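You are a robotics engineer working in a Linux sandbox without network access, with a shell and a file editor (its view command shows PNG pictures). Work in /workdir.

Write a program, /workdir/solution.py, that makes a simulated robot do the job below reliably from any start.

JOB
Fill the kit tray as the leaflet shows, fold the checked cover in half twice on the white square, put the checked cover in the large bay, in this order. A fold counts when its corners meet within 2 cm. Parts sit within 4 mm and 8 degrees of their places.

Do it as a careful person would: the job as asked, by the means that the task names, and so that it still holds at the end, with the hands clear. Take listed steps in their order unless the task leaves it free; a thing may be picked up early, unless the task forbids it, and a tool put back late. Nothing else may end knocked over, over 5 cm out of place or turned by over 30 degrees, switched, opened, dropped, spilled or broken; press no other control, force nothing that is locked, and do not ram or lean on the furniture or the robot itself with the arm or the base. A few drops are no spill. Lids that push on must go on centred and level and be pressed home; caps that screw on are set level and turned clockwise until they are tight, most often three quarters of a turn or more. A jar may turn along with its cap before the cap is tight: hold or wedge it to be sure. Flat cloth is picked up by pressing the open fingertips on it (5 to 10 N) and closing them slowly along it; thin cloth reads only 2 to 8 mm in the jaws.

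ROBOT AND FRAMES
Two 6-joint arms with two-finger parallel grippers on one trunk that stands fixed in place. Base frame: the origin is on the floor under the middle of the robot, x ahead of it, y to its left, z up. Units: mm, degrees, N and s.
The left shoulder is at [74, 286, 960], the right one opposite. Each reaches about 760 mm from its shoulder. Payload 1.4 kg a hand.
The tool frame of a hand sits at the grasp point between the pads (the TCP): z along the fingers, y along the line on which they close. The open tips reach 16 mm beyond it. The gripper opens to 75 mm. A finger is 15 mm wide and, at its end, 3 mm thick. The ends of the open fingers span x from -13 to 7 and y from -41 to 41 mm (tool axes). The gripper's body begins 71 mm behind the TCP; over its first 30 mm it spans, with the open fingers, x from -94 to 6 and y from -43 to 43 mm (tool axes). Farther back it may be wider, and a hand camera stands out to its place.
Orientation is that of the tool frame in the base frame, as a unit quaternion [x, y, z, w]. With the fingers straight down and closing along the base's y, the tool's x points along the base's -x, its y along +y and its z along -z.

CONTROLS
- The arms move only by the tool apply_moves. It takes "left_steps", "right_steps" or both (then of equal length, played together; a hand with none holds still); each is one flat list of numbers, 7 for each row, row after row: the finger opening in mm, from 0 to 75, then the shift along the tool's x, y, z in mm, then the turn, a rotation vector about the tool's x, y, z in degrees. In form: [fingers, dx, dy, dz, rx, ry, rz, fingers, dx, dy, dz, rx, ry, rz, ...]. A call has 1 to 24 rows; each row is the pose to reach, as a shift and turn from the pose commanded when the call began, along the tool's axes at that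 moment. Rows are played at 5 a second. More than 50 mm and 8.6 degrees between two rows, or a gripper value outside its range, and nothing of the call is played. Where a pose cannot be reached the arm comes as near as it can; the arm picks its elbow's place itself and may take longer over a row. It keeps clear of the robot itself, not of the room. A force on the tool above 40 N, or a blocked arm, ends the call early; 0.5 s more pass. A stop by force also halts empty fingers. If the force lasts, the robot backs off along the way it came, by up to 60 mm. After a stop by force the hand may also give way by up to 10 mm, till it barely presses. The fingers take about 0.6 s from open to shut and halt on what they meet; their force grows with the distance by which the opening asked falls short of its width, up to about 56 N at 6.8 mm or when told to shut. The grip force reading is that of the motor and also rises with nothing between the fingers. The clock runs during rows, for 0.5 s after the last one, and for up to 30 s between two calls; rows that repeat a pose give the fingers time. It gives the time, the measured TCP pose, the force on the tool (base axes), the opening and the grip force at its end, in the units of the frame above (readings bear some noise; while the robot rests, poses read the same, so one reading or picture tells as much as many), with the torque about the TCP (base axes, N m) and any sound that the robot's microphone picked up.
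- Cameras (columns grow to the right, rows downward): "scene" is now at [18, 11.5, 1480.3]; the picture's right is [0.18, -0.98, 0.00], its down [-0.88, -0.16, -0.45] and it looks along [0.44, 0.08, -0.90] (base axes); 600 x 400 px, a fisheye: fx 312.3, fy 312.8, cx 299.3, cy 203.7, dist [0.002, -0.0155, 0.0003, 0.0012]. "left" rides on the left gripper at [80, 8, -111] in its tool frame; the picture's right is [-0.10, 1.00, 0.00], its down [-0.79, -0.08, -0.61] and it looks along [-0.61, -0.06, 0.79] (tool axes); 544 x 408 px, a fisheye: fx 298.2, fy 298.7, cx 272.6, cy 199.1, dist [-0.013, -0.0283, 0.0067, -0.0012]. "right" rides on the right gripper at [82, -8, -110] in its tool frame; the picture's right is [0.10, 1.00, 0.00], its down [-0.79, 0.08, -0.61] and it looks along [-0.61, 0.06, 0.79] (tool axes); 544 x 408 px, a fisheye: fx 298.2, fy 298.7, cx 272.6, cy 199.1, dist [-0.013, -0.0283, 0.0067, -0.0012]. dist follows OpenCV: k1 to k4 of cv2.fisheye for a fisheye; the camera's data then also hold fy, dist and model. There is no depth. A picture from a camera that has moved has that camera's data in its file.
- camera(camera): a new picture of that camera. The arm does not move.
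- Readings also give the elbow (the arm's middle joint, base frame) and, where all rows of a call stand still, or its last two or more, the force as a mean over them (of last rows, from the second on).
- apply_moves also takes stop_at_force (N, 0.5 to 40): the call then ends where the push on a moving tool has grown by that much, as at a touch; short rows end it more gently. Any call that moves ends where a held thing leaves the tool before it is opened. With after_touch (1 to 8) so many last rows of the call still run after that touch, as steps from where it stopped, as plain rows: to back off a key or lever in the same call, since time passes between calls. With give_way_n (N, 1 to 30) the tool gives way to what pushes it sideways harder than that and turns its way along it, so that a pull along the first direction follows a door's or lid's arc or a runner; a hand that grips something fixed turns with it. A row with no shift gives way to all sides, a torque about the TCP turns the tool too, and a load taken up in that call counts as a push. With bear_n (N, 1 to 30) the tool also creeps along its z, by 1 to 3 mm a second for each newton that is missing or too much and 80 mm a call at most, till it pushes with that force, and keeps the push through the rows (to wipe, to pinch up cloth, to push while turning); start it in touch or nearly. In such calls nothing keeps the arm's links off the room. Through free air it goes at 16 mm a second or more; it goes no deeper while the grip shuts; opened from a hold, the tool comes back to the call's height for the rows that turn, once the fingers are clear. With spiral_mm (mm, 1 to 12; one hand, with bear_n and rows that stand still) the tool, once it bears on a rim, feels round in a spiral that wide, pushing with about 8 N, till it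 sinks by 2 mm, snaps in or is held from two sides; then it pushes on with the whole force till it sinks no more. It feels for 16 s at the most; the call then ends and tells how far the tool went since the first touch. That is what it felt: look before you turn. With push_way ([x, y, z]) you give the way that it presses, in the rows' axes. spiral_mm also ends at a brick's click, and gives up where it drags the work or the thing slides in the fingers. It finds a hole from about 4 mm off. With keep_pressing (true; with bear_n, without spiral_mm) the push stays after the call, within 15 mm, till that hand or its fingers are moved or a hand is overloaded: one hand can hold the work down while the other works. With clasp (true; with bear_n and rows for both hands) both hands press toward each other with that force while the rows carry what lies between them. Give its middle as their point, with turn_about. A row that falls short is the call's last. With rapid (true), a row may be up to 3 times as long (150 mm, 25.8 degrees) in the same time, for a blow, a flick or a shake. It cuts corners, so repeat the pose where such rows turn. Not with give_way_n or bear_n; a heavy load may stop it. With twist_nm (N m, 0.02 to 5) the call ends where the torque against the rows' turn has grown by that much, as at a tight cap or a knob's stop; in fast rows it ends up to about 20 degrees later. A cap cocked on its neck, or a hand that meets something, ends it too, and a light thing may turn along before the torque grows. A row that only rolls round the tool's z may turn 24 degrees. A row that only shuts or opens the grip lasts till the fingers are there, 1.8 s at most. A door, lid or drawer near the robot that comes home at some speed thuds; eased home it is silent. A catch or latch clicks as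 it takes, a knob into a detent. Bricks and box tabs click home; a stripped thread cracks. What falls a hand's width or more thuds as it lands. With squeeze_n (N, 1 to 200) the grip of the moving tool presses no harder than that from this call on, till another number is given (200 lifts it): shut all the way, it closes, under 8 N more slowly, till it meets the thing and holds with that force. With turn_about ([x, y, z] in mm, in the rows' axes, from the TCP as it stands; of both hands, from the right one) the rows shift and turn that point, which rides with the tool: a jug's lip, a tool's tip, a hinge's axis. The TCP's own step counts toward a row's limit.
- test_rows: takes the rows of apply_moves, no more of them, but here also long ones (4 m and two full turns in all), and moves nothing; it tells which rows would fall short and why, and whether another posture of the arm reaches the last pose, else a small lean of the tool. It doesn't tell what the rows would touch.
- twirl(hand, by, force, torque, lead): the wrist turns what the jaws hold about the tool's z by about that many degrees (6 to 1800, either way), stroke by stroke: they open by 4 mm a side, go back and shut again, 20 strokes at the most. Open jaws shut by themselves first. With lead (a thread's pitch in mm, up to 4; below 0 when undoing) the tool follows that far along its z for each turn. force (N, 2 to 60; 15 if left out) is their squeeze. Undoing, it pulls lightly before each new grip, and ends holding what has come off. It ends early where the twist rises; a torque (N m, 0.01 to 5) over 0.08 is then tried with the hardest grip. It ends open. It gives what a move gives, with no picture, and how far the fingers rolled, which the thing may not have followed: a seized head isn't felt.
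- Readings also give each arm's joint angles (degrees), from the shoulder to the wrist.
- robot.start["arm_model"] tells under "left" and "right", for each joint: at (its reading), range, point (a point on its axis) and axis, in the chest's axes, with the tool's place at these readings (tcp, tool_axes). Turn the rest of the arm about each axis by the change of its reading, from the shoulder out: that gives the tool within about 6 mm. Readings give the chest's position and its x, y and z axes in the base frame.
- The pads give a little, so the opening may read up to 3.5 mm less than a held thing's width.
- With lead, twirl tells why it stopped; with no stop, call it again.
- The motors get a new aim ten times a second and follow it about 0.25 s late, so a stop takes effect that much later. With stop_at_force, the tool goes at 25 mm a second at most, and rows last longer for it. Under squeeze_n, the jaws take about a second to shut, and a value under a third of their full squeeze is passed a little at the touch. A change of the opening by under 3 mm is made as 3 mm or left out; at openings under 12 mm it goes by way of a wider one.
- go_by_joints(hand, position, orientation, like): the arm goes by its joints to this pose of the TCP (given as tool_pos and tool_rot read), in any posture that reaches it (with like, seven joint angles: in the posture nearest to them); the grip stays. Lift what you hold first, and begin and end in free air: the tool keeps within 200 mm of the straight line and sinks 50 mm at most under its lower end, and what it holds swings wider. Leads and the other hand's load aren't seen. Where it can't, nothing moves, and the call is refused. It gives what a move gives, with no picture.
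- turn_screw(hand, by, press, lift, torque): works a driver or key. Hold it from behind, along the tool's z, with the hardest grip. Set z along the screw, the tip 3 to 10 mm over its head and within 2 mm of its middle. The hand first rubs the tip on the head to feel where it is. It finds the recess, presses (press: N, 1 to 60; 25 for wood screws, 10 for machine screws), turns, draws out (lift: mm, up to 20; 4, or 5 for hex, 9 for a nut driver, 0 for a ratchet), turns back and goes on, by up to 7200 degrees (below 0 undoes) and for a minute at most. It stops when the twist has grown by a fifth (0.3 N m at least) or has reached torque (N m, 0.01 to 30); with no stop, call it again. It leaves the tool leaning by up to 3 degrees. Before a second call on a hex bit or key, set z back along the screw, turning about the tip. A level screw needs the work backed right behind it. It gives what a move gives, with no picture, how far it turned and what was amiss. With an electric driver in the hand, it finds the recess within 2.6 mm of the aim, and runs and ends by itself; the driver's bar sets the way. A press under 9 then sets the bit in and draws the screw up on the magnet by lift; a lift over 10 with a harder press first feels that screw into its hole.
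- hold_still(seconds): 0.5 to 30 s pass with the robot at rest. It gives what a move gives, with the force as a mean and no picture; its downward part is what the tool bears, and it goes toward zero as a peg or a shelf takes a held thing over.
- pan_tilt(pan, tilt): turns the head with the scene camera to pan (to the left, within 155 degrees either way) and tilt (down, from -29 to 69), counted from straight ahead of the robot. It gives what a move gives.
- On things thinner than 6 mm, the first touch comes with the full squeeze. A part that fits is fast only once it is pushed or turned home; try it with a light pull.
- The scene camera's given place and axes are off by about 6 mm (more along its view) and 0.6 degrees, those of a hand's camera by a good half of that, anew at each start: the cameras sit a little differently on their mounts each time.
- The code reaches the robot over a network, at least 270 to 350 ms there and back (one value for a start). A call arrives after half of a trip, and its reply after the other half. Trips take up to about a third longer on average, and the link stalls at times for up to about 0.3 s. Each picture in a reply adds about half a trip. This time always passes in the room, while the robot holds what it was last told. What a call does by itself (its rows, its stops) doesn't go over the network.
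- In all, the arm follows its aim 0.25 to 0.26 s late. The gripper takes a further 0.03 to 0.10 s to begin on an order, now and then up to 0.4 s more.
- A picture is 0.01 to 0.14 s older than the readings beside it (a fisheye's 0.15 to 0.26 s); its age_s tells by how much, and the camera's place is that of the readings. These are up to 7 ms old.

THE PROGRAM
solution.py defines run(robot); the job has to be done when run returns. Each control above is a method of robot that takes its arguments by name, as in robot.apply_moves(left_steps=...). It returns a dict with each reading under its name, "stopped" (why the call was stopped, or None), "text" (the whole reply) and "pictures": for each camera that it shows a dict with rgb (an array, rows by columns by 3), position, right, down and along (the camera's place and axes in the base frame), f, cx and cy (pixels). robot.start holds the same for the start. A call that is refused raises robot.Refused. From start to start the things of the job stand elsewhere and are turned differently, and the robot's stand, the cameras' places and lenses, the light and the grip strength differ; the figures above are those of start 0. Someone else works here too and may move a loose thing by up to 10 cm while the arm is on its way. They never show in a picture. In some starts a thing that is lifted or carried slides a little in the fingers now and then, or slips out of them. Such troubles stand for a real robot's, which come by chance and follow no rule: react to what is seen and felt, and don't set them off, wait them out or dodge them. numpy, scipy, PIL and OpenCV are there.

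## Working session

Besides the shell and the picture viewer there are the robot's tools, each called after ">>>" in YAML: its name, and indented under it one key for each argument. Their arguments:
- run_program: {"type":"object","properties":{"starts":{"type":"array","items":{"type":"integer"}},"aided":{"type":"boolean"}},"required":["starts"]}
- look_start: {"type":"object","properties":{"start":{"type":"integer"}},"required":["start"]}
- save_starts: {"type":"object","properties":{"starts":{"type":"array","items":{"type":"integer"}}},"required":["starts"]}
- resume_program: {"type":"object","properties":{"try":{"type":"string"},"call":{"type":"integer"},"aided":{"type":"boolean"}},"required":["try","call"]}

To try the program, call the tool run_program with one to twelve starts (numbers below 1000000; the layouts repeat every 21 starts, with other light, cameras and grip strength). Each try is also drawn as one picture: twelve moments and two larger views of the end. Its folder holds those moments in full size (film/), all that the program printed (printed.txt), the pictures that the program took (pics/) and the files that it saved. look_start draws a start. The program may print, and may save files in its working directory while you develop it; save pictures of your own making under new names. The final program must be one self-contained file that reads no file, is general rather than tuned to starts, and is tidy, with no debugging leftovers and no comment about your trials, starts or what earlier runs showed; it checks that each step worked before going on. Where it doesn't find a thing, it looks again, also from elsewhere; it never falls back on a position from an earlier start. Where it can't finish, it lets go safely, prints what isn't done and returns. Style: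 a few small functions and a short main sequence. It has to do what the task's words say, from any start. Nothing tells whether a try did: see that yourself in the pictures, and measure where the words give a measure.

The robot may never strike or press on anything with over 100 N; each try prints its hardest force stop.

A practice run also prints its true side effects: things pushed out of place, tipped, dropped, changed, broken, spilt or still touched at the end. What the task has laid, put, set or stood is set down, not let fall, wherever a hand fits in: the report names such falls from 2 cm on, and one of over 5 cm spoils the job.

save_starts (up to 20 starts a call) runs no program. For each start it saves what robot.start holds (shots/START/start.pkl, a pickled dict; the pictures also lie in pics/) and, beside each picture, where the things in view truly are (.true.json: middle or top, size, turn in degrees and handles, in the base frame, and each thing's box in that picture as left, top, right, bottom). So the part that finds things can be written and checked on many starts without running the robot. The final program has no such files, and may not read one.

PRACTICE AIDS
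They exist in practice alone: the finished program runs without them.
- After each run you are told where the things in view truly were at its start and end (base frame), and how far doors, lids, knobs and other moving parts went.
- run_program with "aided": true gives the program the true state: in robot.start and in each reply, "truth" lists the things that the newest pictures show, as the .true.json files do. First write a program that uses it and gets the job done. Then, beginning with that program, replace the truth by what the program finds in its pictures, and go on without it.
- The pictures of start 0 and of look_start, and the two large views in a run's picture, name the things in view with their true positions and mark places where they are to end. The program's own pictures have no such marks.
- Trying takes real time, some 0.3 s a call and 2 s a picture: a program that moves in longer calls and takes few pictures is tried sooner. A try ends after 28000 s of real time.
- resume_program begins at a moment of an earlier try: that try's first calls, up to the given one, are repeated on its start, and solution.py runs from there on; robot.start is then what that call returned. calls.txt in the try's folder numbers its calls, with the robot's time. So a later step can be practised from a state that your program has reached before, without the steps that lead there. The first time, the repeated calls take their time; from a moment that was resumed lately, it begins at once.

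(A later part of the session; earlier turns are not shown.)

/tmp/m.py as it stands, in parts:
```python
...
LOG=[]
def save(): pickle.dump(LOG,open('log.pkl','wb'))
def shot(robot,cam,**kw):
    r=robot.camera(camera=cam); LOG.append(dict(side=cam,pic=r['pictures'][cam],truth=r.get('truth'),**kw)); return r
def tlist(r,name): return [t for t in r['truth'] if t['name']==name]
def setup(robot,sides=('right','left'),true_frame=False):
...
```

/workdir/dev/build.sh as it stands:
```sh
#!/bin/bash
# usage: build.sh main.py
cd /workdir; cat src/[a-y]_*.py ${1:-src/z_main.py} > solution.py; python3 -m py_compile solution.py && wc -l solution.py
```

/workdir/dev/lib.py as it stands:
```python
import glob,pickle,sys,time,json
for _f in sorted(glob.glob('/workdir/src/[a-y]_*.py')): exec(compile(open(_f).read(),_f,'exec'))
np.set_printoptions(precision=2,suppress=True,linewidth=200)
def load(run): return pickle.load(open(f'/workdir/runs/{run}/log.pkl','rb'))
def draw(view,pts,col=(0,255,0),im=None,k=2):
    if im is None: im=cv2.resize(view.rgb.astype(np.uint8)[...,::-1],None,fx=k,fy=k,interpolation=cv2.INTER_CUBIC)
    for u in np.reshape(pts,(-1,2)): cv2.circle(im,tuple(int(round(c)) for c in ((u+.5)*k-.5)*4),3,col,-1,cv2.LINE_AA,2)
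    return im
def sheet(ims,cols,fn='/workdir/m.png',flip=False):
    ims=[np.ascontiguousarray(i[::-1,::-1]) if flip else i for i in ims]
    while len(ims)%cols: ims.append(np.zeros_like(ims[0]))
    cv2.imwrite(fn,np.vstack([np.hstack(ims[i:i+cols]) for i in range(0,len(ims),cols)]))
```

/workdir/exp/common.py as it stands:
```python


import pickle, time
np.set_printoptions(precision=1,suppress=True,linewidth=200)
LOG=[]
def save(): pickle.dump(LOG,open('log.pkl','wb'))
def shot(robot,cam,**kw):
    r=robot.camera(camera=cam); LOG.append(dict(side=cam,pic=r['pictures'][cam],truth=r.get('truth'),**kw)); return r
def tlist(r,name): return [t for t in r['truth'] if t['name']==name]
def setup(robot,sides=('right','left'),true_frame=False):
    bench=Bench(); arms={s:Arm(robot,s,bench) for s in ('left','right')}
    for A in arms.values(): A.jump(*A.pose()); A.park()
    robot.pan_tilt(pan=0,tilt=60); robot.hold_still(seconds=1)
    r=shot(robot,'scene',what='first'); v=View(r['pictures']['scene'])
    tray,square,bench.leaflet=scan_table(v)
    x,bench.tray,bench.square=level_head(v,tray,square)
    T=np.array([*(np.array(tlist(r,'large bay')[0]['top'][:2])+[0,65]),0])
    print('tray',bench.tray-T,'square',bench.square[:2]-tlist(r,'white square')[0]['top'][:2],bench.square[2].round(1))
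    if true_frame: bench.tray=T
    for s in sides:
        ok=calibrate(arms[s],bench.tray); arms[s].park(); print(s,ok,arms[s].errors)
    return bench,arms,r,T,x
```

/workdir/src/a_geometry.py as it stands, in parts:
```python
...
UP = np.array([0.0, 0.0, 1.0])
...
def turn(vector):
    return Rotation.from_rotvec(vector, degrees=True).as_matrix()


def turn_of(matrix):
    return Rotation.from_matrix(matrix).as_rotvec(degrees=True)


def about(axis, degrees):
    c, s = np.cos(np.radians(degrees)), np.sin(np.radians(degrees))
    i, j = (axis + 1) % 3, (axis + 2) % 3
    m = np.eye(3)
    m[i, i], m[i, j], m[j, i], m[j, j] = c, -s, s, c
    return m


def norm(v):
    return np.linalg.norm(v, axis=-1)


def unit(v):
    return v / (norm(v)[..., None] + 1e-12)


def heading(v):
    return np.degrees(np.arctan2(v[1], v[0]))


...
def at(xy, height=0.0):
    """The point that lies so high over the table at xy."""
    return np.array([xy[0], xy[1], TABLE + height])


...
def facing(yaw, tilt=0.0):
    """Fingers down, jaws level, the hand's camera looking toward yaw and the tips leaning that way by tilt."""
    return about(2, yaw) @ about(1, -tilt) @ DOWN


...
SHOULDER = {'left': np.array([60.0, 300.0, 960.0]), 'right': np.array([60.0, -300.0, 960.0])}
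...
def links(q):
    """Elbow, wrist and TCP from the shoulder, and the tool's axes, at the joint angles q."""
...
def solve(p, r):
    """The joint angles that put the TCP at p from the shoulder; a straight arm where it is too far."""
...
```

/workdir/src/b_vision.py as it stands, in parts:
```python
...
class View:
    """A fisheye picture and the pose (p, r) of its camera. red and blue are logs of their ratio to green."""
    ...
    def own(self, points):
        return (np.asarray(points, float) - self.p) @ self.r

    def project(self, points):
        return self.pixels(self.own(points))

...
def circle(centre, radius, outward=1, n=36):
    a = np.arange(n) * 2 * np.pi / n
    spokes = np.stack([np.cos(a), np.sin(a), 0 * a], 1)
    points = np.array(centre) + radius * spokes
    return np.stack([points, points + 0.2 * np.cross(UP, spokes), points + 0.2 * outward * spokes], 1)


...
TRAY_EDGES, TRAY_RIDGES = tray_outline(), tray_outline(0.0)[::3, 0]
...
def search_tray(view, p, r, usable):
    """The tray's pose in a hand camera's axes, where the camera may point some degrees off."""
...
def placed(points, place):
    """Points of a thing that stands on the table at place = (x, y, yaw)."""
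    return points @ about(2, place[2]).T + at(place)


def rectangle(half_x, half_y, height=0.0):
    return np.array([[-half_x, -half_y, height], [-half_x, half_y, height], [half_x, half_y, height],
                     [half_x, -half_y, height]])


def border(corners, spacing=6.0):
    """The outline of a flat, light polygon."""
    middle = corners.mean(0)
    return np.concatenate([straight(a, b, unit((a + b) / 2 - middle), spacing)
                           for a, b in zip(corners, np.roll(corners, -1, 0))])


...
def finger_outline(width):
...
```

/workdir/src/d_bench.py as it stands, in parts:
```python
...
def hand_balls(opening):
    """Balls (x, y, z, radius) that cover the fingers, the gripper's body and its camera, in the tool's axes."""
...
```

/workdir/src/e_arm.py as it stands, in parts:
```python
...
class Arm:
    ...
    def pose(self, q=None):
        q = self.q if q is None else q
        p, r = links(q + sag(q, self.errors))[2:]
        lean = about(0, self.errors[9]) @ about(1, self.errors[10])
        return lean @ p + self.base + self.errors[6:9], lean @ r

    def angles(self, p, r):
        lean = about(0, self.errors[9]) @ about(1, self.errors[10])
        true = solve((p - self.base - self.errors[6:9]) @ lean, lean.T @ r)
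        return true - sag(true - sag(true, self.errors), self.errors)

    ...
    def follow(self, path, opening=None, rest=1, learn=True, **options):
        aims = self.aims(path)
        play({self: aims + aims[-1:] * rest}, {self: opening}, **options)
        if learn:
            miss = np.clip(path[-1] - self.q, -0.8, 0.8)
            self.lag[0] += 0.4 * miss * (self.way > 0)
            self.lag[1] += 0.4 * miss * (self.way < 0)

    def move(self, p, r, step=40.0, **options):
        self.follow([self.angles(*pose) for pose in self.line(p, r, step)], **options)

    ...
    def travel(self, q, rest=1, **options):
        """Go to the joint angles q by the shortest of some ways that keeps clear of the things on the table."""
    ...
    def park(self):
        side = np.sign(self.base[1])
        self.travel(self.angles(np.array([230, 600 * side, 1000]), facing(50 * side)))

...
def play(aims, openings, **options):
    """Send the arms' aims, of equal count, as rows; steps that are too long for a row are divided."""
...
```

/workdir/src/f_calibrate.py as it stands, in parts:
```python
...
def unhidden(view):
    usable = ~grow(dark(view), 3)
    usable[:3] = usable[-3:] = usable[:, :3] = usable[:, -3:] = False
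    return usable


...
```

```bash
cd /workdir; cat > exp/cloth1.py <<'E'
def jac(q):
    p,r=links(q)[2:]
    J=np.zeros((6,6))
    for i in range(6):
        d=np.zeros(6); d[i]=.01; p2,r2=links(q+d)[2:]
        J[:3,i]=(p2-p)/np.radians(.01)/1000; J[3:,i]=turn_of(r2@r.T)/.01
    return J
def rec(A,what):
    R=A.reply; LOG.append(dict(what=what,side=A.side,q=A.q,aim=solve(*A.sent),F=R[A.side+'_wrist_force'],M=R[A.side+'_moment'],pose=A.pose(),w=A.width,g=R[A.side+'_grip_force']))
def corners(robot,tag):
    r=shot(robot,'scene',what=tag); c=tlist(r,'checked cover')
    if not c: print(tag,'no cloth'); return None
    k=np.array(c[0]['own_corners']); print(tag,k.round().astype(int).tolist(),c[0].get('top_z'),c[0].get('lies_open')); return k
def low(r,w): 
    b=hand_balls(float(w)); return -(b[b[:,2]>15,:3]@r.T)[:,2].min()
def together(paths,openings={},rest=1,**o):
    aims={A:A.aims([A.angles(*x) for x in P]) for A,P in paths.items()}
    R=play({A:a+a[-1:]*rest for A,a in aims.items()},openings,**o)
    if 'short' in R['text'] or R['stopped']: print('!!',R['text'][:300])
def pinch(A,xy,r,w=40,depth=10):
    p=at(xy,low(r,w))
    A.travel(A.angles(p+UP*70,r),opening=w); rec(A,'free'); A.move(p+UP*8,r,step=15,rest=2); rec(A,'free')
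    A.move(p,r,step=4,rest=2); rec(A,'free')
    for d in (depth/2,depth):
        A.follow([A.angles(p-UP*d,r)],rest=2,learn=False); rec(A,'press'); print(A.side,'press',d,A.pose()[0]-p,A.force)
    aim=solve(*A.sent); play({A:[aim]*12},{A:list(np.linspace(w,0,11)[1:])}); rec(A,'shut')
    print(' shut',A.width,A.reply[A.side+'_grip_force'],A.pose()[0]-p,A.force,A.reply['text'][:80] if 'short' in A.reply['text'] else '')
    A.move(p+UP*10,r,step=5); rec(A,'free'); print(' up',A.width)
    return p
def blend(r0,r1,t): return r0@turn(turn_of(r0.T@r1)*t)
def run(robot):
    bench,arms,r,T,x=setup(robot,true_frame=True); L,R=arms['left'],arms['right']
    sq=np.array(tlist(r,'white square')[0]['top'])
    k=corners(robot,'start')
    u=unit(k[2]-k[1]); v=unit(k[0]-k[1]); yaw=heading(u)
    lean=20 if k[0][0]<270 else 0
    rl=facing(yaw,-lean); pl=(k[0]+u*12-v*12)[:2]
    rr=facing(yaw+45,20); pr=(k[1]+u*16+v*16)[:2]
    pinch(L,pl,rl,depth=8); corners(robot,'L'); shot(robot,'left',what='L')
    pinch(R,pr,rr,depth=18); k2=corners(robot,'R'); shot(robot,'right',what='R')
    gap=norm(L.pose()[0]-R.pose()[0]); print('gap',gap)
    A=485; yc=sq[1]
    start={X:X.pose() for X in (L,R)}
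    goal={L:(at((A-225,yc+gap/2),165),facing(0,0)),R:(at((A-225,yc-gap/2),165),facing(45,15))}
    ts=np.linspace(0,1,16)[1:]
    together({X:[(start[X][0]+(goal[X][0]-start[X][0])*[t,t,min(1,1.5*t)],blend(start[X][1],goal[X][1],t)) for t in ts] for X in (L,R)})
    k=corners(robot,'dragged'); shot(robot,'left',what='d'); shot(robot,'right',what='d')
    u=unit(np.cross(k[3]-k[2],UP)); v=unit(k[3]-k[2]); yaw=heading(u); mid=(k[2]+k[3])/2
    start={X:X.pose() for X in (L,R)}
    goal={L:(at(mid-u*12+v*gap/2,24),facing(yaw,10)),R:(at(mid-u*12-v*gap/2,24),facing(yaw+45,33))}
    ts=np.linspace(0,1,23)[1:]
    def way(X,t):
        a,b=start[X][0],goal[X][0]; p=a+(b-a)*t
        p[2]=b[2]+(a[2]-b[2])*np.interp(t,[0,.3,.6,.85,1],[1,.85,.6,.25,0])
        return p,blend(start[X][1],goal[X][1],t)
    together({X:[way(X,t) for t in ts[:11]] for X in (L,R)}); corners(robot,'half')
    together({X:[way(X,t) for t in ts[11:]] for X in (L,R)}); corners(robot,'over'); shot(robot,'left',what='o'); shot(robot,'right',what='o')
    print(L.pose()[0],R.pose()[0],L.width,R.width)
    together({X:[goal[X]]*5 for X in (L,R)},{L:[5,10,20,30,40],R:[5,10,20,30,40]}); corners(robot,'open')
    together({X:[(goal[X][0]+UP*h,goal[X][1]) for h in (10,25,50,80)] for X in (L,R)}); corners(robot,'up'); shot(robot,'left',what='u'); shot(robot,'right',what='u')
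    L.park(); R.park(); k=corners(robot,'folded'); print('miss',norm(k[0]-k[3]),norm(k[1]-k[2]))
    save()
E
cat exp/common.py exp/cloth1.py > /tmp/m.py; dev/build.sh /tmp/m.py
```

```text
776 solution.py
```

>>> run_program:
  starts: [1,4,10]
  aided: true

```text
start 1: the program ran to its end; ended at 225 s after 90 calls; force stops 0; side effects: none; picture: runs/016_start1/film.png
truly, at the start (base frame, mm): thread spool middle [525.0, -154.0, 768.0], turned -146.0 degrees; thread spool middle [674.0, -300.0, 768.0], turned -95.0 degrees; braid reel middle [589.0, -328.0, 760.0], turned -99.0 degrees; needle tube middle [514.0, -433.0, 769.0], turned -73.0 degrees; button tin middle [587.0, -66.0, 760.0], turned 68.0 degrees; pincushion middle [568.0, -243.0, 763.0], turned 92.0 degrees; checked cover middle [466.0, 197.0, 741.0], its own corners [[303.0, 347.0, 741.0], [316.0, 45.0, 742.0], [620.0, 53.0, 741.0], [606.0, 355.0, 741.0]], 100% lying open; white square top [435.0, 190.0, 740.0], turned -90.0 degrees; large bay top [375.0, -240.0, 745.0], turned -90.0 degrees; kit tray middle [375.0, -175.0, 758.0], turned -90.0 degrees
truly, at the end (base frame, mm): thread spool middle [525.0, -154.0, 768.0], turned -146.0 degrees; thread spool middle [674.0, -300.0, 768.0], turned -95.0 degrees; braid reel middle [589.0, -328.0, 760.0], turned -99.0 degrees; needle tube middle [514.0, -433.0, 769.0], turned -73.0 degrees; button tin middle [587.0, -66.0, 760.0], turned 68.0 degrees; pincushion middle [568.0, -243.0, 763.0], turned 92.0 degrees; checked cover middle [429.0, 190.0, 744.0], its own corners [[458.0, 330.0, 757.0], [426.0, 70.0, 743.0], [472.0, 40.0, 741.0], [479.0, 334.0, 741.0]], 43% lying open; white square top [435.0,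 190.0, 740.0], turned -90.0 degrees; large bay top [375.0, -240.0, 745.0], turned -90.0 degrees
tray [6.7 5.2 0.2] square [8.6 1.7] 0.0
right True [ 0.6 -0.2  0.1  3.5 -1.6 -1.8 17.3 -1.   8.1  0.3 -0.4  0.5  0.6  0.7  0.7 -0.  -0.4  0. ]
left True [  0.9  -0.1  -0.9  -2.5  -2.6   1.5 -13.7   3.3  11.3  -0.1  -0.1   0.7   0.6   0.5   0.6   0.   -0.   -0. ]
start [[303, 347, 741], [316, 45, 742], [620, 53, 741], [606, 355, 741]] 742.0 1.0
left press 4.0 [-3.6 -1.4 11.4] [-0.5  0.1 20.6]
left press 8 [-3.7 -1.4 11.3] [-1.6  0.8 24.4]
 shut 2.2 53.3 [ -3.4 -11.3  10.7] [-1.6 -2.6 26.3] 
 up 2.2
L [[306, 329, 741], [306, 61, 742], [610, 55, 741], [605, 358, 741]] 755.0 1.0
right press 9.0 [3.6 8.6 9.4] [-2.1 -3.3 12.9]
right press 18 [ 6.7 13.8  8.5] [-2.9 -2.7 17. ]
 shut 2.6 21.7 [10.6 24.5  9.2] [-2.4 -3.  15.5] 
 up 2.2
R [[306, 331, 741], [321, 75, 741], [600, 53, 741], [606, 356, 741]] 762.0 0.95
gap 258.85031373974425
dragged [[257, 320, 877], [246, 64, 868], [456, 32, 741], [470, 334, 741]] 891.0 0.7
half [[359, 317, 830], [341, 65, 818], [455, 32, 741], [471, 334, 741]] 847.0 0.48
over [[452, 315, 742], [436, 69, 744], [476, 41, 741], [479, 332, 741]] 766.0 0.43
[456.6 315.1 768.3] [445.9  61.8 769.7] 2.2 2.2
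open [[452, 314, 746], [430, 77, 742], [474, 44, 741], [481, 327, 741]] 767.0 0.42
up [[458, 330, 757], [426, 70, 743], [472, 40, 741], [479, 334, 741]] 768.0 0.43
folded [[458, 330, 757], [426, 70, 743], [472, 40, 741], [479, 334, 741]] 768.0 0.43
miss 26.70205984563738 54.954526656136345

start 4: the program ran to its end; ended at 207 s after 92 calls; force stops 0; side effects: none; picture: runs/016_start4/film.png
truly, at the start (base frame, mm): thread spool middle [523.0, -292.0, 768.0], turned -153.0 degrees; thread spool middle [686.0, 64.0, 768.0], turned -165.0 degrees; braid reel middle [451.0, -308.0, 760.0], turned -159.0 degrees; needle tube middle [566.0, 32.0, 769.0], turned 108.0 degrees; button tin middle [634.0, -149.0, 760.0], turned -76.0 degrees; pincushion middle [674.0, -22.0, 763.0], turned -1.0 degrees; checked cover middle [513.0, 308.0, 741.0], its own corners [[335.0, 440.0, 741.0], [380.0, 141.0, 742.0], [681.0, 181.0, 741.0], [636.0, 480.0, 741.0]], 100% lying open; white square top [485.0, 290.0, 740.0], turned -90.0 degrees; large bay top [425.0, -140.0, 745.0], turned -90.0 degrees; kit tray middle [425.0, -75.0, 758.0], turned -90.0 degrees
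truly, at the end (base frame, mm): thread spool middle [523.0, -292.0, 768.0], turned -153.0 degrees; thread spool middle [686.0, 64.0, 768.0], turned -165.0 degrees; braid reel middle [451.0, -308.0, 760.0], turned -159.0 degrees; needle tube middle [566.0, 32.0, 769.0], turned 108.0 degrees; button tin middle [634.0, -149.0, 760.0], turned -76.0 degrees; pincushion middle [674.0, -22.0, 763.0], turned -1.0 degrees; checked cover middle [427.0, 300.0, 744.0], its own corners [[466.0, 438.0, 743.0], [445.0, 162.0, 758.0], [457.0, 146.0, 741.0], [493.0, 437.0, 741.0]], 46% lying open; white square top [485.0, 290.0, 740.0], turned -90.0 degrees; large bay top [425.0, -140.0, 745.0], turned -90.0 degrees
tray [ -3.3 -12.9   0. ] square [  0.9 -15.6] -0.4
right True [ 0.6 -0.2 -0.7 -2.2 -2.   4.3 -9.8  4.8 10.2 -0.  -0.4  0.7  0.6  0.5  0.6  0.  -0.2  0. ]
left True [ 0.4  0.2 -0.3  0.9 -1.1 -2.   4.  -0.9  9.1  0.  -0.9  0.6  0.6  0.6  0.6  0.1 -0.1 -0.1]
start [[335, 440, 741], [380, 141, 742], [681, 181, 741], [636, 480, 741]] 742.0 1.0
left press 4.0 [-3.2 -1.6 10.7] [-0.5  0.8 16. ]
left press 8 [-3.1 -1.9 10.3] [-0.5 -0.8 18.4]
 shut 2.5 55.9 [ -2.1 -10.    9.8] [ 0.7 -1.3 20.9] 
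 up 2.2
L [[338, 417, 741], [373, 152, 742], [675, 183, 741], [632, 483, 741]] 754.0 1.0
right press 9.0 [2.5 5.6 8.3] [ 0.6 -0.1 13.8]
right press 18 [ 5.  10.   8.6] [ 0.5 -1.4 12.8]
 shut 2.0 32.5 [ 7.3 17.   8.3] [-2.8 -2.3  9.9] 
 up 2.0
R [[341, 424, 741], [385, 167, 741], [662, 179, 741], [635, 481, 741]] 759.0 0.95
gap 259.8412205370854
dragged [[256, 421, 877], [257, 156, 855], [460, 136, 741], [473, 438, 741]] 891.0 0.7
half [[361, 420, 830], [354, 157, 803], [457, 136, 741], [474, 438, 741]] 846.0 0.47
over [[459, 423, 742], [443, 169, 743], [469, 145, 741], [491, 438, 741]] 762.0 0.44
[464.6 421.5 768.9] [451.2 164.1 769.2] 2.2 2.0
open [[456, 423, 744], [433, 182, 743], [458, 156, 741], [493, 432, 741]] 760.0 0.43
up [[466, 438, 743], [445, 162, 758], [457, 146, 741], [493, 437, 741]] 760.0 0.46
folded [[466, 438, 743], [445, 162, 758], [457, 146, 741], [493, 437, 741]] 760.0 0.46
miss 27.09243436828813 26.248809496813376

start 10: the program ran to its end; ended at 192 s after 91 calls; force stops 0; side effects: none; picture: runs/016_start10/film.png
truly, at the start (base frame, mm): thread spool middle [523.0, -179.0, 768.0], turned 141.0 degrees; thread spool middle [434.0, -399.0, 768.0], turned -3.0 degrees; braid reel middle [660.0, -300.0, 760.0], turned -13.0 degrees; needle tube middle [541.0, -315.0, 769.0], turned -135.0 degrees; button tin middle [729.0, -153.0, 760.0], turned 75.0 degrees; pincushion middle [511.0, -82.0, 763.0], turned 45.0 degrees; checked cover middle [354.0, 256.0, 741.0], its own corners [[176.0, 388.0, 741.0], [221.0, 90.0, 742.0], [522.0, 128.0, 741.0], [477.0, 428.0, 741.0]], 100% lying open; white square top [385.0, 240.0, 740.0], turned -90.0 degrees; large bay top [325.0, -190.0, 745.0], turned -90.0 degrees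; kit tray middle [325.0, -125.0, 758.0], turned -90.0 degrees; leaflet middle [705.0, 157.0, 873.0], turned -94.0 degrees
truly, at the end (base frame, mm): thread spool middle [523.0, -179.0, 768.0], turned 141.0 degrees; thread spool middle [434.0, -399.0, 768.0], turned -3.0 degrees; braid reel middle [660.0, -300.0, 760.0], turned -13.0 degrees; needle tube middle [541.0, -315.0, 769.0], turned -135.0 degrees; button tin middle [729.0, -153.0, 760.0], turned 75.0 degrees; pincushion middle [511.0, -82.0, 763.0], turned 45.0 degrees; checked cover middle [374.0, 300.0, 745.0], its own corners [[397.0, 456.0, 741.0], [209.0, 235.0, 742.0], [481.0, 148.0, 741.0], [454.0, 449.0, 741.0]], 65% lying open; white square top [385.0, 240.0, 740.0], turned -90.0 degrees; large bay top [325.0, -190.0, 745.0], turned -90.0 degrees; kit tray middle [325.0, -125.0, 758.0], turned -90.0 degrees
tray [-1.8 -4.5  0.5] square [-2.8 -7.1] 0.2
right True [ -0.7   0.3  -0.1  -3.5   1.9   0.5 -12.3  -1.2  13.9   0.   -0.8   0.7   0.5   0.5   0.6  -0.5   0.    0.4]
left True [ 1.3  0.1 -0.4 -1.3 -3.6 -0.8 -7.4  1.1 10.2  0.1 -0.6  0.7  0.6  0.4  0.7 -0.1 -0.2 -0.1]
start [[176, 388, 741], [221, 90, 742], [522, 128, 741], [477, 428, 741]] 742.0 1.0
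left press 4.0 [-8.7 -3.  10. ] [ 3.   0.4 15.9]
left press 8 [-13.   -5.    9.4] [ 4.2  1.3 18.4]
 shut 2.3 49.6 [-19.4 -12.1   9.9] [ 4.9 -0.5 17.3] 
 up 2.3
L [[175, 375, 741], [201, 107, 742], [503, 143, 741], [453, 441, 741]] 757.0 1.0
right press 9.0 [-3.2 -2.9 42.1] [-0.4  0.9  0.2]
right press 18 [-3.  -3.  42.1] [-0.3  0.3  0.5]
 shut 0.0 38.9 [-3.3 -4.9 39.5] [-0.8 -0.1  0.9] 
 up 0.0
R [[177, 377, 740], [201, 109, 742], [503, 143, 741], [453, 441, 741]] 757.0 1.0
gap 281.68242862871745
dragged [[263, 382, 873], [198, 219, 742], [481, 148, 741], [455, 449, 741]] 904.0 0.71
!! t: 172.7
left_tool_pos: [277.0, 385.4, 889.2]
left_tool_rot: [-0.003, 1.0, 0.025, -0.007]
left_wrist_force: [-2.0, -0.6, -0.5]
left_moment: [0.0, 0.05, 0.01]
left_width: 2.3
left_grip_force: 50.0
left_joint angles: [-16.4, 4.5, 0.0, 121.3, 54.2, 93.0, -16.0]
left_elbow: [99.0, 311.1, 1222.9]
right_t
half [[276, 385, 866], [201, 224, 742], [481, 148, 741], [455, 449, 741]] 897.0 0.7
over [[360, 408, 765], [209, 236, 742], [481, 148, 741], [454, 449, 741]] 799.0 0.64
[358.6 407.  796.3] [361.1 111.1 863.3] 2.3 0.0
open [[397, 456, 741], [209, 235, 742], [481, 148, 741], [454, 449, 741]] 769.0 0.65
up [[397, 456, 741], [209, 235, 742], [481, 148, 741], [454, 449, 741]] 769.0 0.65
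folded [[397, 456, 741], [209, 235, 742], [481, 148, 741], [454, 449, 741]] 769.0 0.65
miss 57.42821606144492 285.57660968643773
```

```bash
cd /workdir; python3 - <<'E'
import sys,re; sys.path.insert(0,'dev')
from lib import *
for run in ('016_start1','016_start4'):
  L=load(run)
  for l in L:
    if 'aim' in l: print(l['side'][0],l['what'],'true',l['pose'][0],'read',links(l['q'])[2]+SHOULDER[l['side']],'F',l['F'],'dq',l['aim']-l['q'])
L=load('016_start1')
ims=[cv2.resize(l['pic']['rgb'][::-1,::-1,::-1],(544,408)) if l['side']!='scene' else cv2.resize(l['pic']['rgb'][60:300,100:420,::-1],(544,408),interpolation=cv2.INTER_CUBIC) for l in L if 'pic' in l and (l['side']!='scene' or l['what'] in('dragged','over','up','folded'))]
sheet(ims,4)
E
```

```text
l free true [314.21 332.12 825.23] read [313.95 332.64 815.95] F [1.4, -0.5, 0.0] dq [ 0.1  -1.09  0.49 -0.96 -0.7   0.28]
l free true [311.93 333.58 767.33] read [310.98 334.17 758.57] F [0.4, -1.6, 8.8] dq [ 0.68  1.42  0.74 -2.51  0.84 -0.89]
l free true [311.73 333.98 767.03] read [310.73 334.47 758.22] F [-0.2, -0.7, 15.1] dq [ 0.43  3.    1.02 -4.48  0.45 -0.21]
l press true [311.88 333.97 766.85] read [310.88 334.46 758.06] F [-0.5, 0.1, 20.6] dq [ 0.08  3.95  1.37 -5.69  1.28 -0.24]
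l press true [311.82 333.97 766.77] read [310.82 334.45 757.97] F [-1.6, 0.8, 24.4] dq [ 0.08  4.67  1.44 -6.5   1.28 -0.24]
l shut true [312.1  324.01 766.16] read [310.93 324.46 756.97] F [-1.6, -2.6, 26.3] dq [ 0.23  4.34  1.65 -6.78  4.38 -0.64]
l free true [314.16 330.43 767.04] read [313.13 330.91 757.92] F [1.2, -1.6, 2.6] dq [ 0.25 -0.85  0.77 -2.17  2.3  -0.97]
r free true [328.45  59.52 826.82] read [322.49  75.39 822.07] F [0.3, 0.1, 0.6] dq [ 0.26  1.53  0.56 -1.05 -0.81 -0.75]
r free true [329.46  61.12 768.75] read [323.24  76.93 763.76] F [-0.7, -0.5, 2.8] dq [-0.4   2.05  0.64 -1.46  0.12 -0.02]
r free true [331.33  63.83 767.58] read [325.15  79.62 762.83] F [-1.1, -2.2, 7.7] dq [-0.46  3.11  0.88 -2.07  0.12 -0.03]
r press true [334.87  69.96 766.37] read [328.75  85.74 762.16] F [-2.1, -3.3, 12.9] dq [-0.51  4.32  1.11 -1.74 -0.08 -0.03]
r press true [338.04  75.2  765.48] read [331.96  90.94 761.72] F [-2.9, -2.7, 17.0] dq [-0.51  5.26  1.31 -1.47 -1.21  0.  ]
r shut true [341.92  85.92 766.19] read [335.9  101.57 763.37] F [-2.4, -3.0, 15.5] dq [-0.51  4.97  1.26  1.57 -2.1   0.4 ]
r free true [335.45  72.49 770.82] read [329.37  88.26 766.84] F [1.2, 1.8, -0.3] dq [-0.52 -1.42 -0.53  3.29 -1.41  0.71]
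l free true [347.83 427.81 825.17] read [346.92 430.19 814.76] F [-0.4, -0.9, 1.0] dq [-0.46  0.97  1.11 -1.5  -0.46 -0.92]
l free true [345.67 428.08 767.06] read [344.1  430.59 756.52] F [0.7, 0.4, 7.5] dq [ 0.06  1.58  1.07 -2.53  0.96  0.06]
l free true [345.6  428.11 766.59] read [344.03 430.62 756.05] F [-0.1, -0.6, 11.8] dq [ 0.05  3.01  1.21 -4.12  0.13  0.05]
l press true [345.53 428.08 766.19] read [343.95 430.59 755.65] F [-0.5, 0.8, 16.0] dq [ 0.05  3.91  1.33 -5.08  0.13  0.05]
l press true [345.55 427.79 765.82] read [343.96 430.3  755.28] F [-0.5, -0.8, 18.4] dq [ 0.05  4.48  1.43 -5.8   0.24  0.1 ]
l shut true [346.58 419.67 765.33] read [344.92 422.1  754.62] F [0.7, -1.3, 20.9] dq [ 0.06  4.37  1.44 -6.21  2.82 -0.44]
l free true [346.82 420.45 767.04] read [345.19 422.89 756.36] F [0.2, -1.8, 5.4] dq [ 0.1   0.17 -0.13 -3.29  3.35 -1.33]
r free true [388.77 165.18 823.1 ] read [391.   156.51 814.71] F [-1.5, -1.4, -0.1] dq [-0.    1.36 -1.45  0.55 -0.03 -0.68]
r free true [390.83 158.05 766.41] read [392.8  149.72 758.05] F [-0.1, 0.1, 5.8] dq [-0.65  1.94  1.88 -1.66 -1.03 -0.61]
r free true [392.83 160.71 765.9 ] read [394.87 152.42 757.44] F [0.0, 0.0, 7.5] dq [-0.25  2.69  2.02 -1.73 -1.1   0.09]
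r press true [396.01 164.56 765.26] read [398.16 156.33 756.64] F [0.6, -0.1, 13.8] dq [-0.25  4.11  1.61 -1.1  -1.08  0.11]
r press true [398.46 168.89 765.6 ] read [400.72 160.71 756.92] F [0.5, -1.4, 12.8] dq [-0.24  4.85  2.02 -1.07 -0.51  0.1 ]
r shut true [400.82 175.92 765.29] read [403.22 167.81 756.61] F [-2.8, -2.3, 9.9] dq [-0.24  4.56  2.18  0.73 -1.28  0.26]
r free true [397.16 165.61 772.97] read [399.35 157.33 764.35] F [-1.6, -1.3, -0.4] dq [-0.26  0.11 -0.69  1.47 -1.02  0.6 ]
```

View /workdir/m.png

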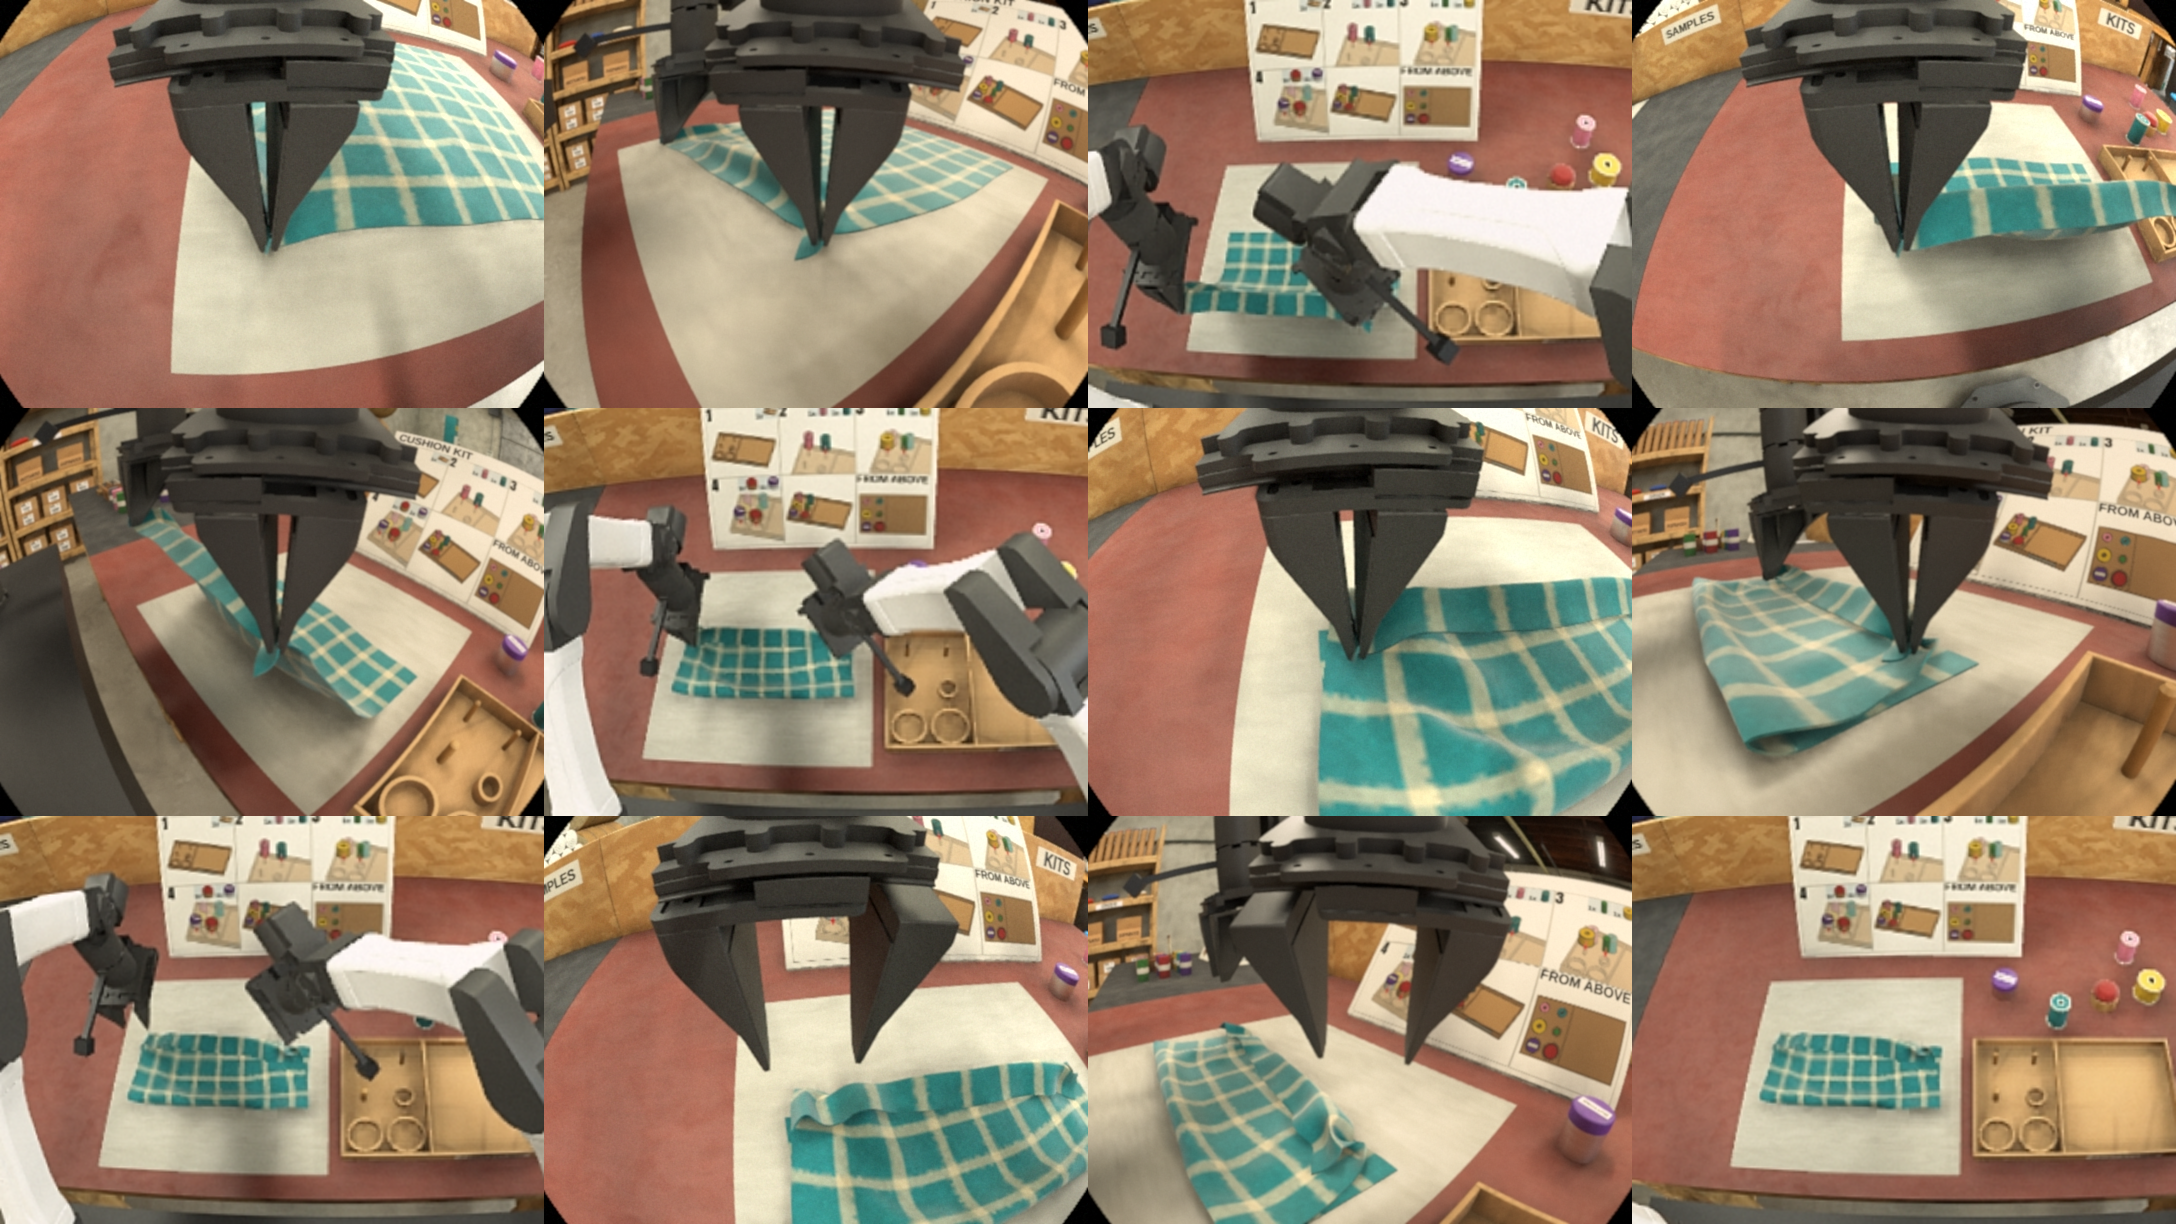

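```bash
cd /workdir; python3 - <<'E'
import sys,re; sys.path.insert(0,'dev')
from lib import *
L=load('014_start16'); T=L[0]['T']; tray=L[0]['tray']
ims=[]
for l in L[2:13:2]:
    v=View(l['pic']); v.p,v.r=l['campose']; t=l['t']; c=l['c']; R,h=t['size'][0]/2,t['size'][2]
    im=draw(v,v.project(circle(c,R)[:,0]),k=1); draw(v,v.project(circle(c+UP*h,R)[:,0]),im=im,k=1)
    draw(v,v.project(placed(TRAY_RIDGES,tray)),(255,0,0),im=im,k=1)
    p,r=l['pose']; draw(v,v.project(finger_outline(75.)[:,0]@r.T+p),(0,255,255),im=im,k=1)
    print(l['mount'][0], p)
    ims.append(im)
sheet(ims,3,flip=True)
E
```

```text
[  75.66  -10.03 -107.64] [452.33 -47.86 846.1 ]
[  75.66  -10.03 -107.64] [ 493.6  -234.81  849.07]
[  75.66  -10.03 -107.64] [ 504.46 -132.12  831.94]
[  75.66  -10.03 -107.64] [ 442.76 -129.59  851.3 ]
[  75.66  -10.03 -107.64] [ 585.74 -197.7   828.15]
[  75.66  -10.03 -107.64] [539.1  -37.38 828.5 ]
```

View /workdir/m.png

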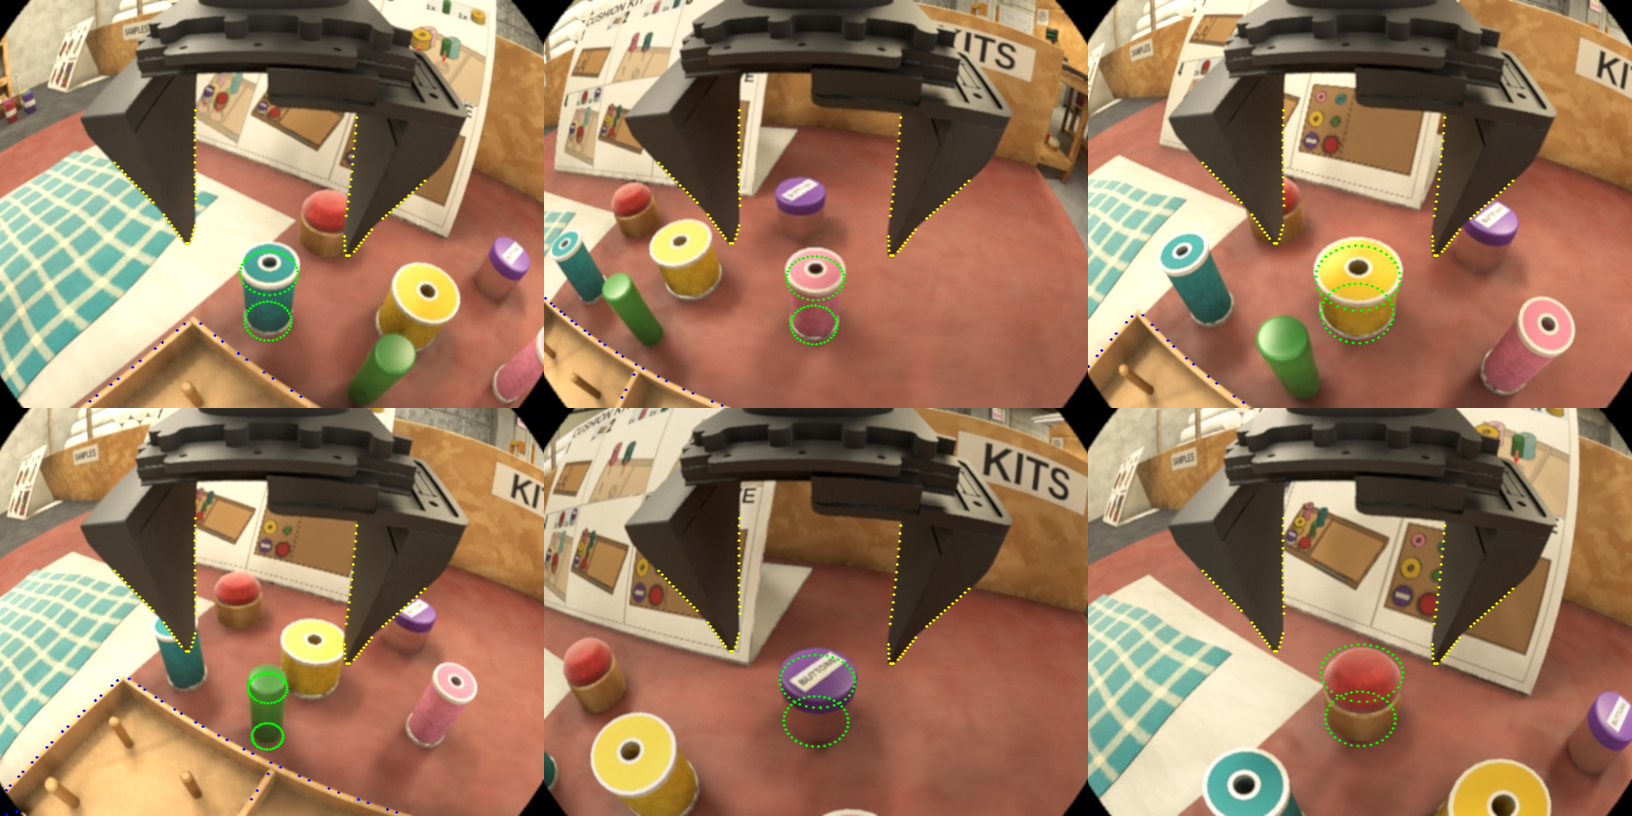

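```bash
cd /workdir; python3 - <<'E'
import sys,re; sys.path.insert(0,'dev')
from lib import *
import glob
for run in ('014_start16','014_start5'):
  L=load(run); T=L[0]['T']; tray=L[0]['tray']
  for l in L[1:13]:
    v=View(l['pic']); p0,r0=v.p.copy(),v.r.copy(); v.p,v.r=l['campose']
    p,r,share,n=search_tray(v,v.own(at(tray)),v.r.T@about(2,tray[2]),unhidden(v))
    axes=about(2,tray[2])@r.T; cam=at(tray)-axes@p
    if n>80: print(l['side'],round(share,2),n,'cam',v.p,'fit-cal',cam-v.p,turn_of(axes@v.r.T),'read-cal',p0-v.p)
E
ls runs/014_start16/pics | head -30
```

```text
right 1.0 105 cam [ 344.98 -184.94 1005.64] fit-cal [ 0.11 -1.64 -0.43] [ 0.56 -0.38  0.12] read-cal [ 2.92  0.04 -8.94]
right 0.82 100 cam [ 354.64 -180.24  935.46] fit-cal [-8.96  9.08  8.35] [-3.   -2.02 -1.44] read-cal [ 2.76  0.34 -9.26]
000_left.json
000_left.png
000_right.json
000_right.png
000_scene.json
000_scene.png
010_scene.json
010_scene.png
014_right.json
014_right.png
017_right.json
017_right.png
019_right.json
019_right.png
022_right.json
022_right.png
025_right.json
025_right.png
027_right.json
027_right.png
032_right.json
032_right.png
035_right.json
035_right.png
037_right.json
037_right.png
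044_left.json
044_left.png
047_left.json
047_left.png
```

```bash
cd /workdir; cat >> dev/lib.py <<'E'
def picture(run,name):
    d=json.load(open(f'/workdir/runs/{run}/pics/{name}.json')); d['rgb']=cv2.imread(f'/workdir/runs/{run}/pics/{name}.png')[...,::-1].copy(); return d
E
cat runs/014_start16/pics/014_right.json; python3 - <<'E'
import sys,re; sys.path.insert(0,'dev')
from lib import *
run='014_start16'
L=load(run); T=L[0]['T']; tray=L[0]['tray']; ims=[]
for f in sorted(glob.glob(f'runs/{run}/pics/0[1-3]*_right.png')):
    v=View(picture(run,f.split('/')[-1][:-4]))
    p,r,share,n=search_tray(v,v.own(at(tray)),v.r.T@about(2,tray[2]),unhidden(v))
    axes=about(2,tray[2])@r.T; cam=at(tray)-axes@p
    print(round(share,2),n,v.p,cam-v.p,turn_of(axes@v.r.T))
    v.p,v.r=cam,axes
    im=draw(v,v.project(placed(TRAY_RIDGES,tray)),(255,0,0),k=1)
    for t in L[0]['truth']:
        if 'foot_top_z' in t and t['size'][0]<60:
            c=placed(np.array([*(np.array(t['centre'][:2])-T[:2]),0]),tray); R,h=t['size'][0]/2,t['size'][2]
            draw(v,v.project(circle(c+UP*h,R,n=16)[:,0]),im=im,k=1)
    draw(v,v.project(placed(border(rectangle(180,180))[:,0],L[0]['square'])),im=im,k=1)
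    ims.append(im)
sheet(ims[:6],3,flip=True)
E
```

```text
{"position": [295.6, -277.3, 999.0], "right": [-0.9699, 0.2265, 0.0893], "down": [0.225, 0.6944, 0.6836], "along": [0.0929, 0.6831, -0.7244], "f": 298.2, "cx": 272.6, "cy": 199.1, "fy": 298.7, "dist": [-0.013, -0.0283, 0.0067, -0.0012], "model": "fisheye", "age_s": 0.21}0.82 422 [ 295.6 -277.3  999. ] [-6.23 -1.31  9.82] [-1.29  0.46 -3.53]
0.78 387 [ 275.5 -199.7  996.4] [-7.61 -3.12  7.04] [-0.21 -0.91 -3.53]
0.91 470 [ 414.3 -202.4 1000.2] [-12.27  -2.86  10.86] [-1.61 -1.5  -3.11]
0.83 438 [ 398.3 -346.6  986.4] [-6.98 -0.64 11.46] [-2.06  0.89 -2.71]
0.72 413 [ 305.9 -438.5  923.6] [-5.23 -1.06 12.01] [-1.09  2.48 -1.95]
0.81 446 [ 251.5 -353.9  968.8] [-4.84 -1.74 11.54] [-0.75  1.81 -3.08]
0.96 519 [ 224.4  -53.2 1011.9] [ 2.37 -9.7   5.58] [-0.11 -0.55 -3.66]
0.95 472 [ 311.   -40.8 1006.3] [ 0.27 -7.46  2.68] [-1.49 -1.3  -3.22]
0.91 518 [246.5  37.5 968.9] [ 1.92 -9.81  4.54] [-0.02 -2.61 -3.08]
```

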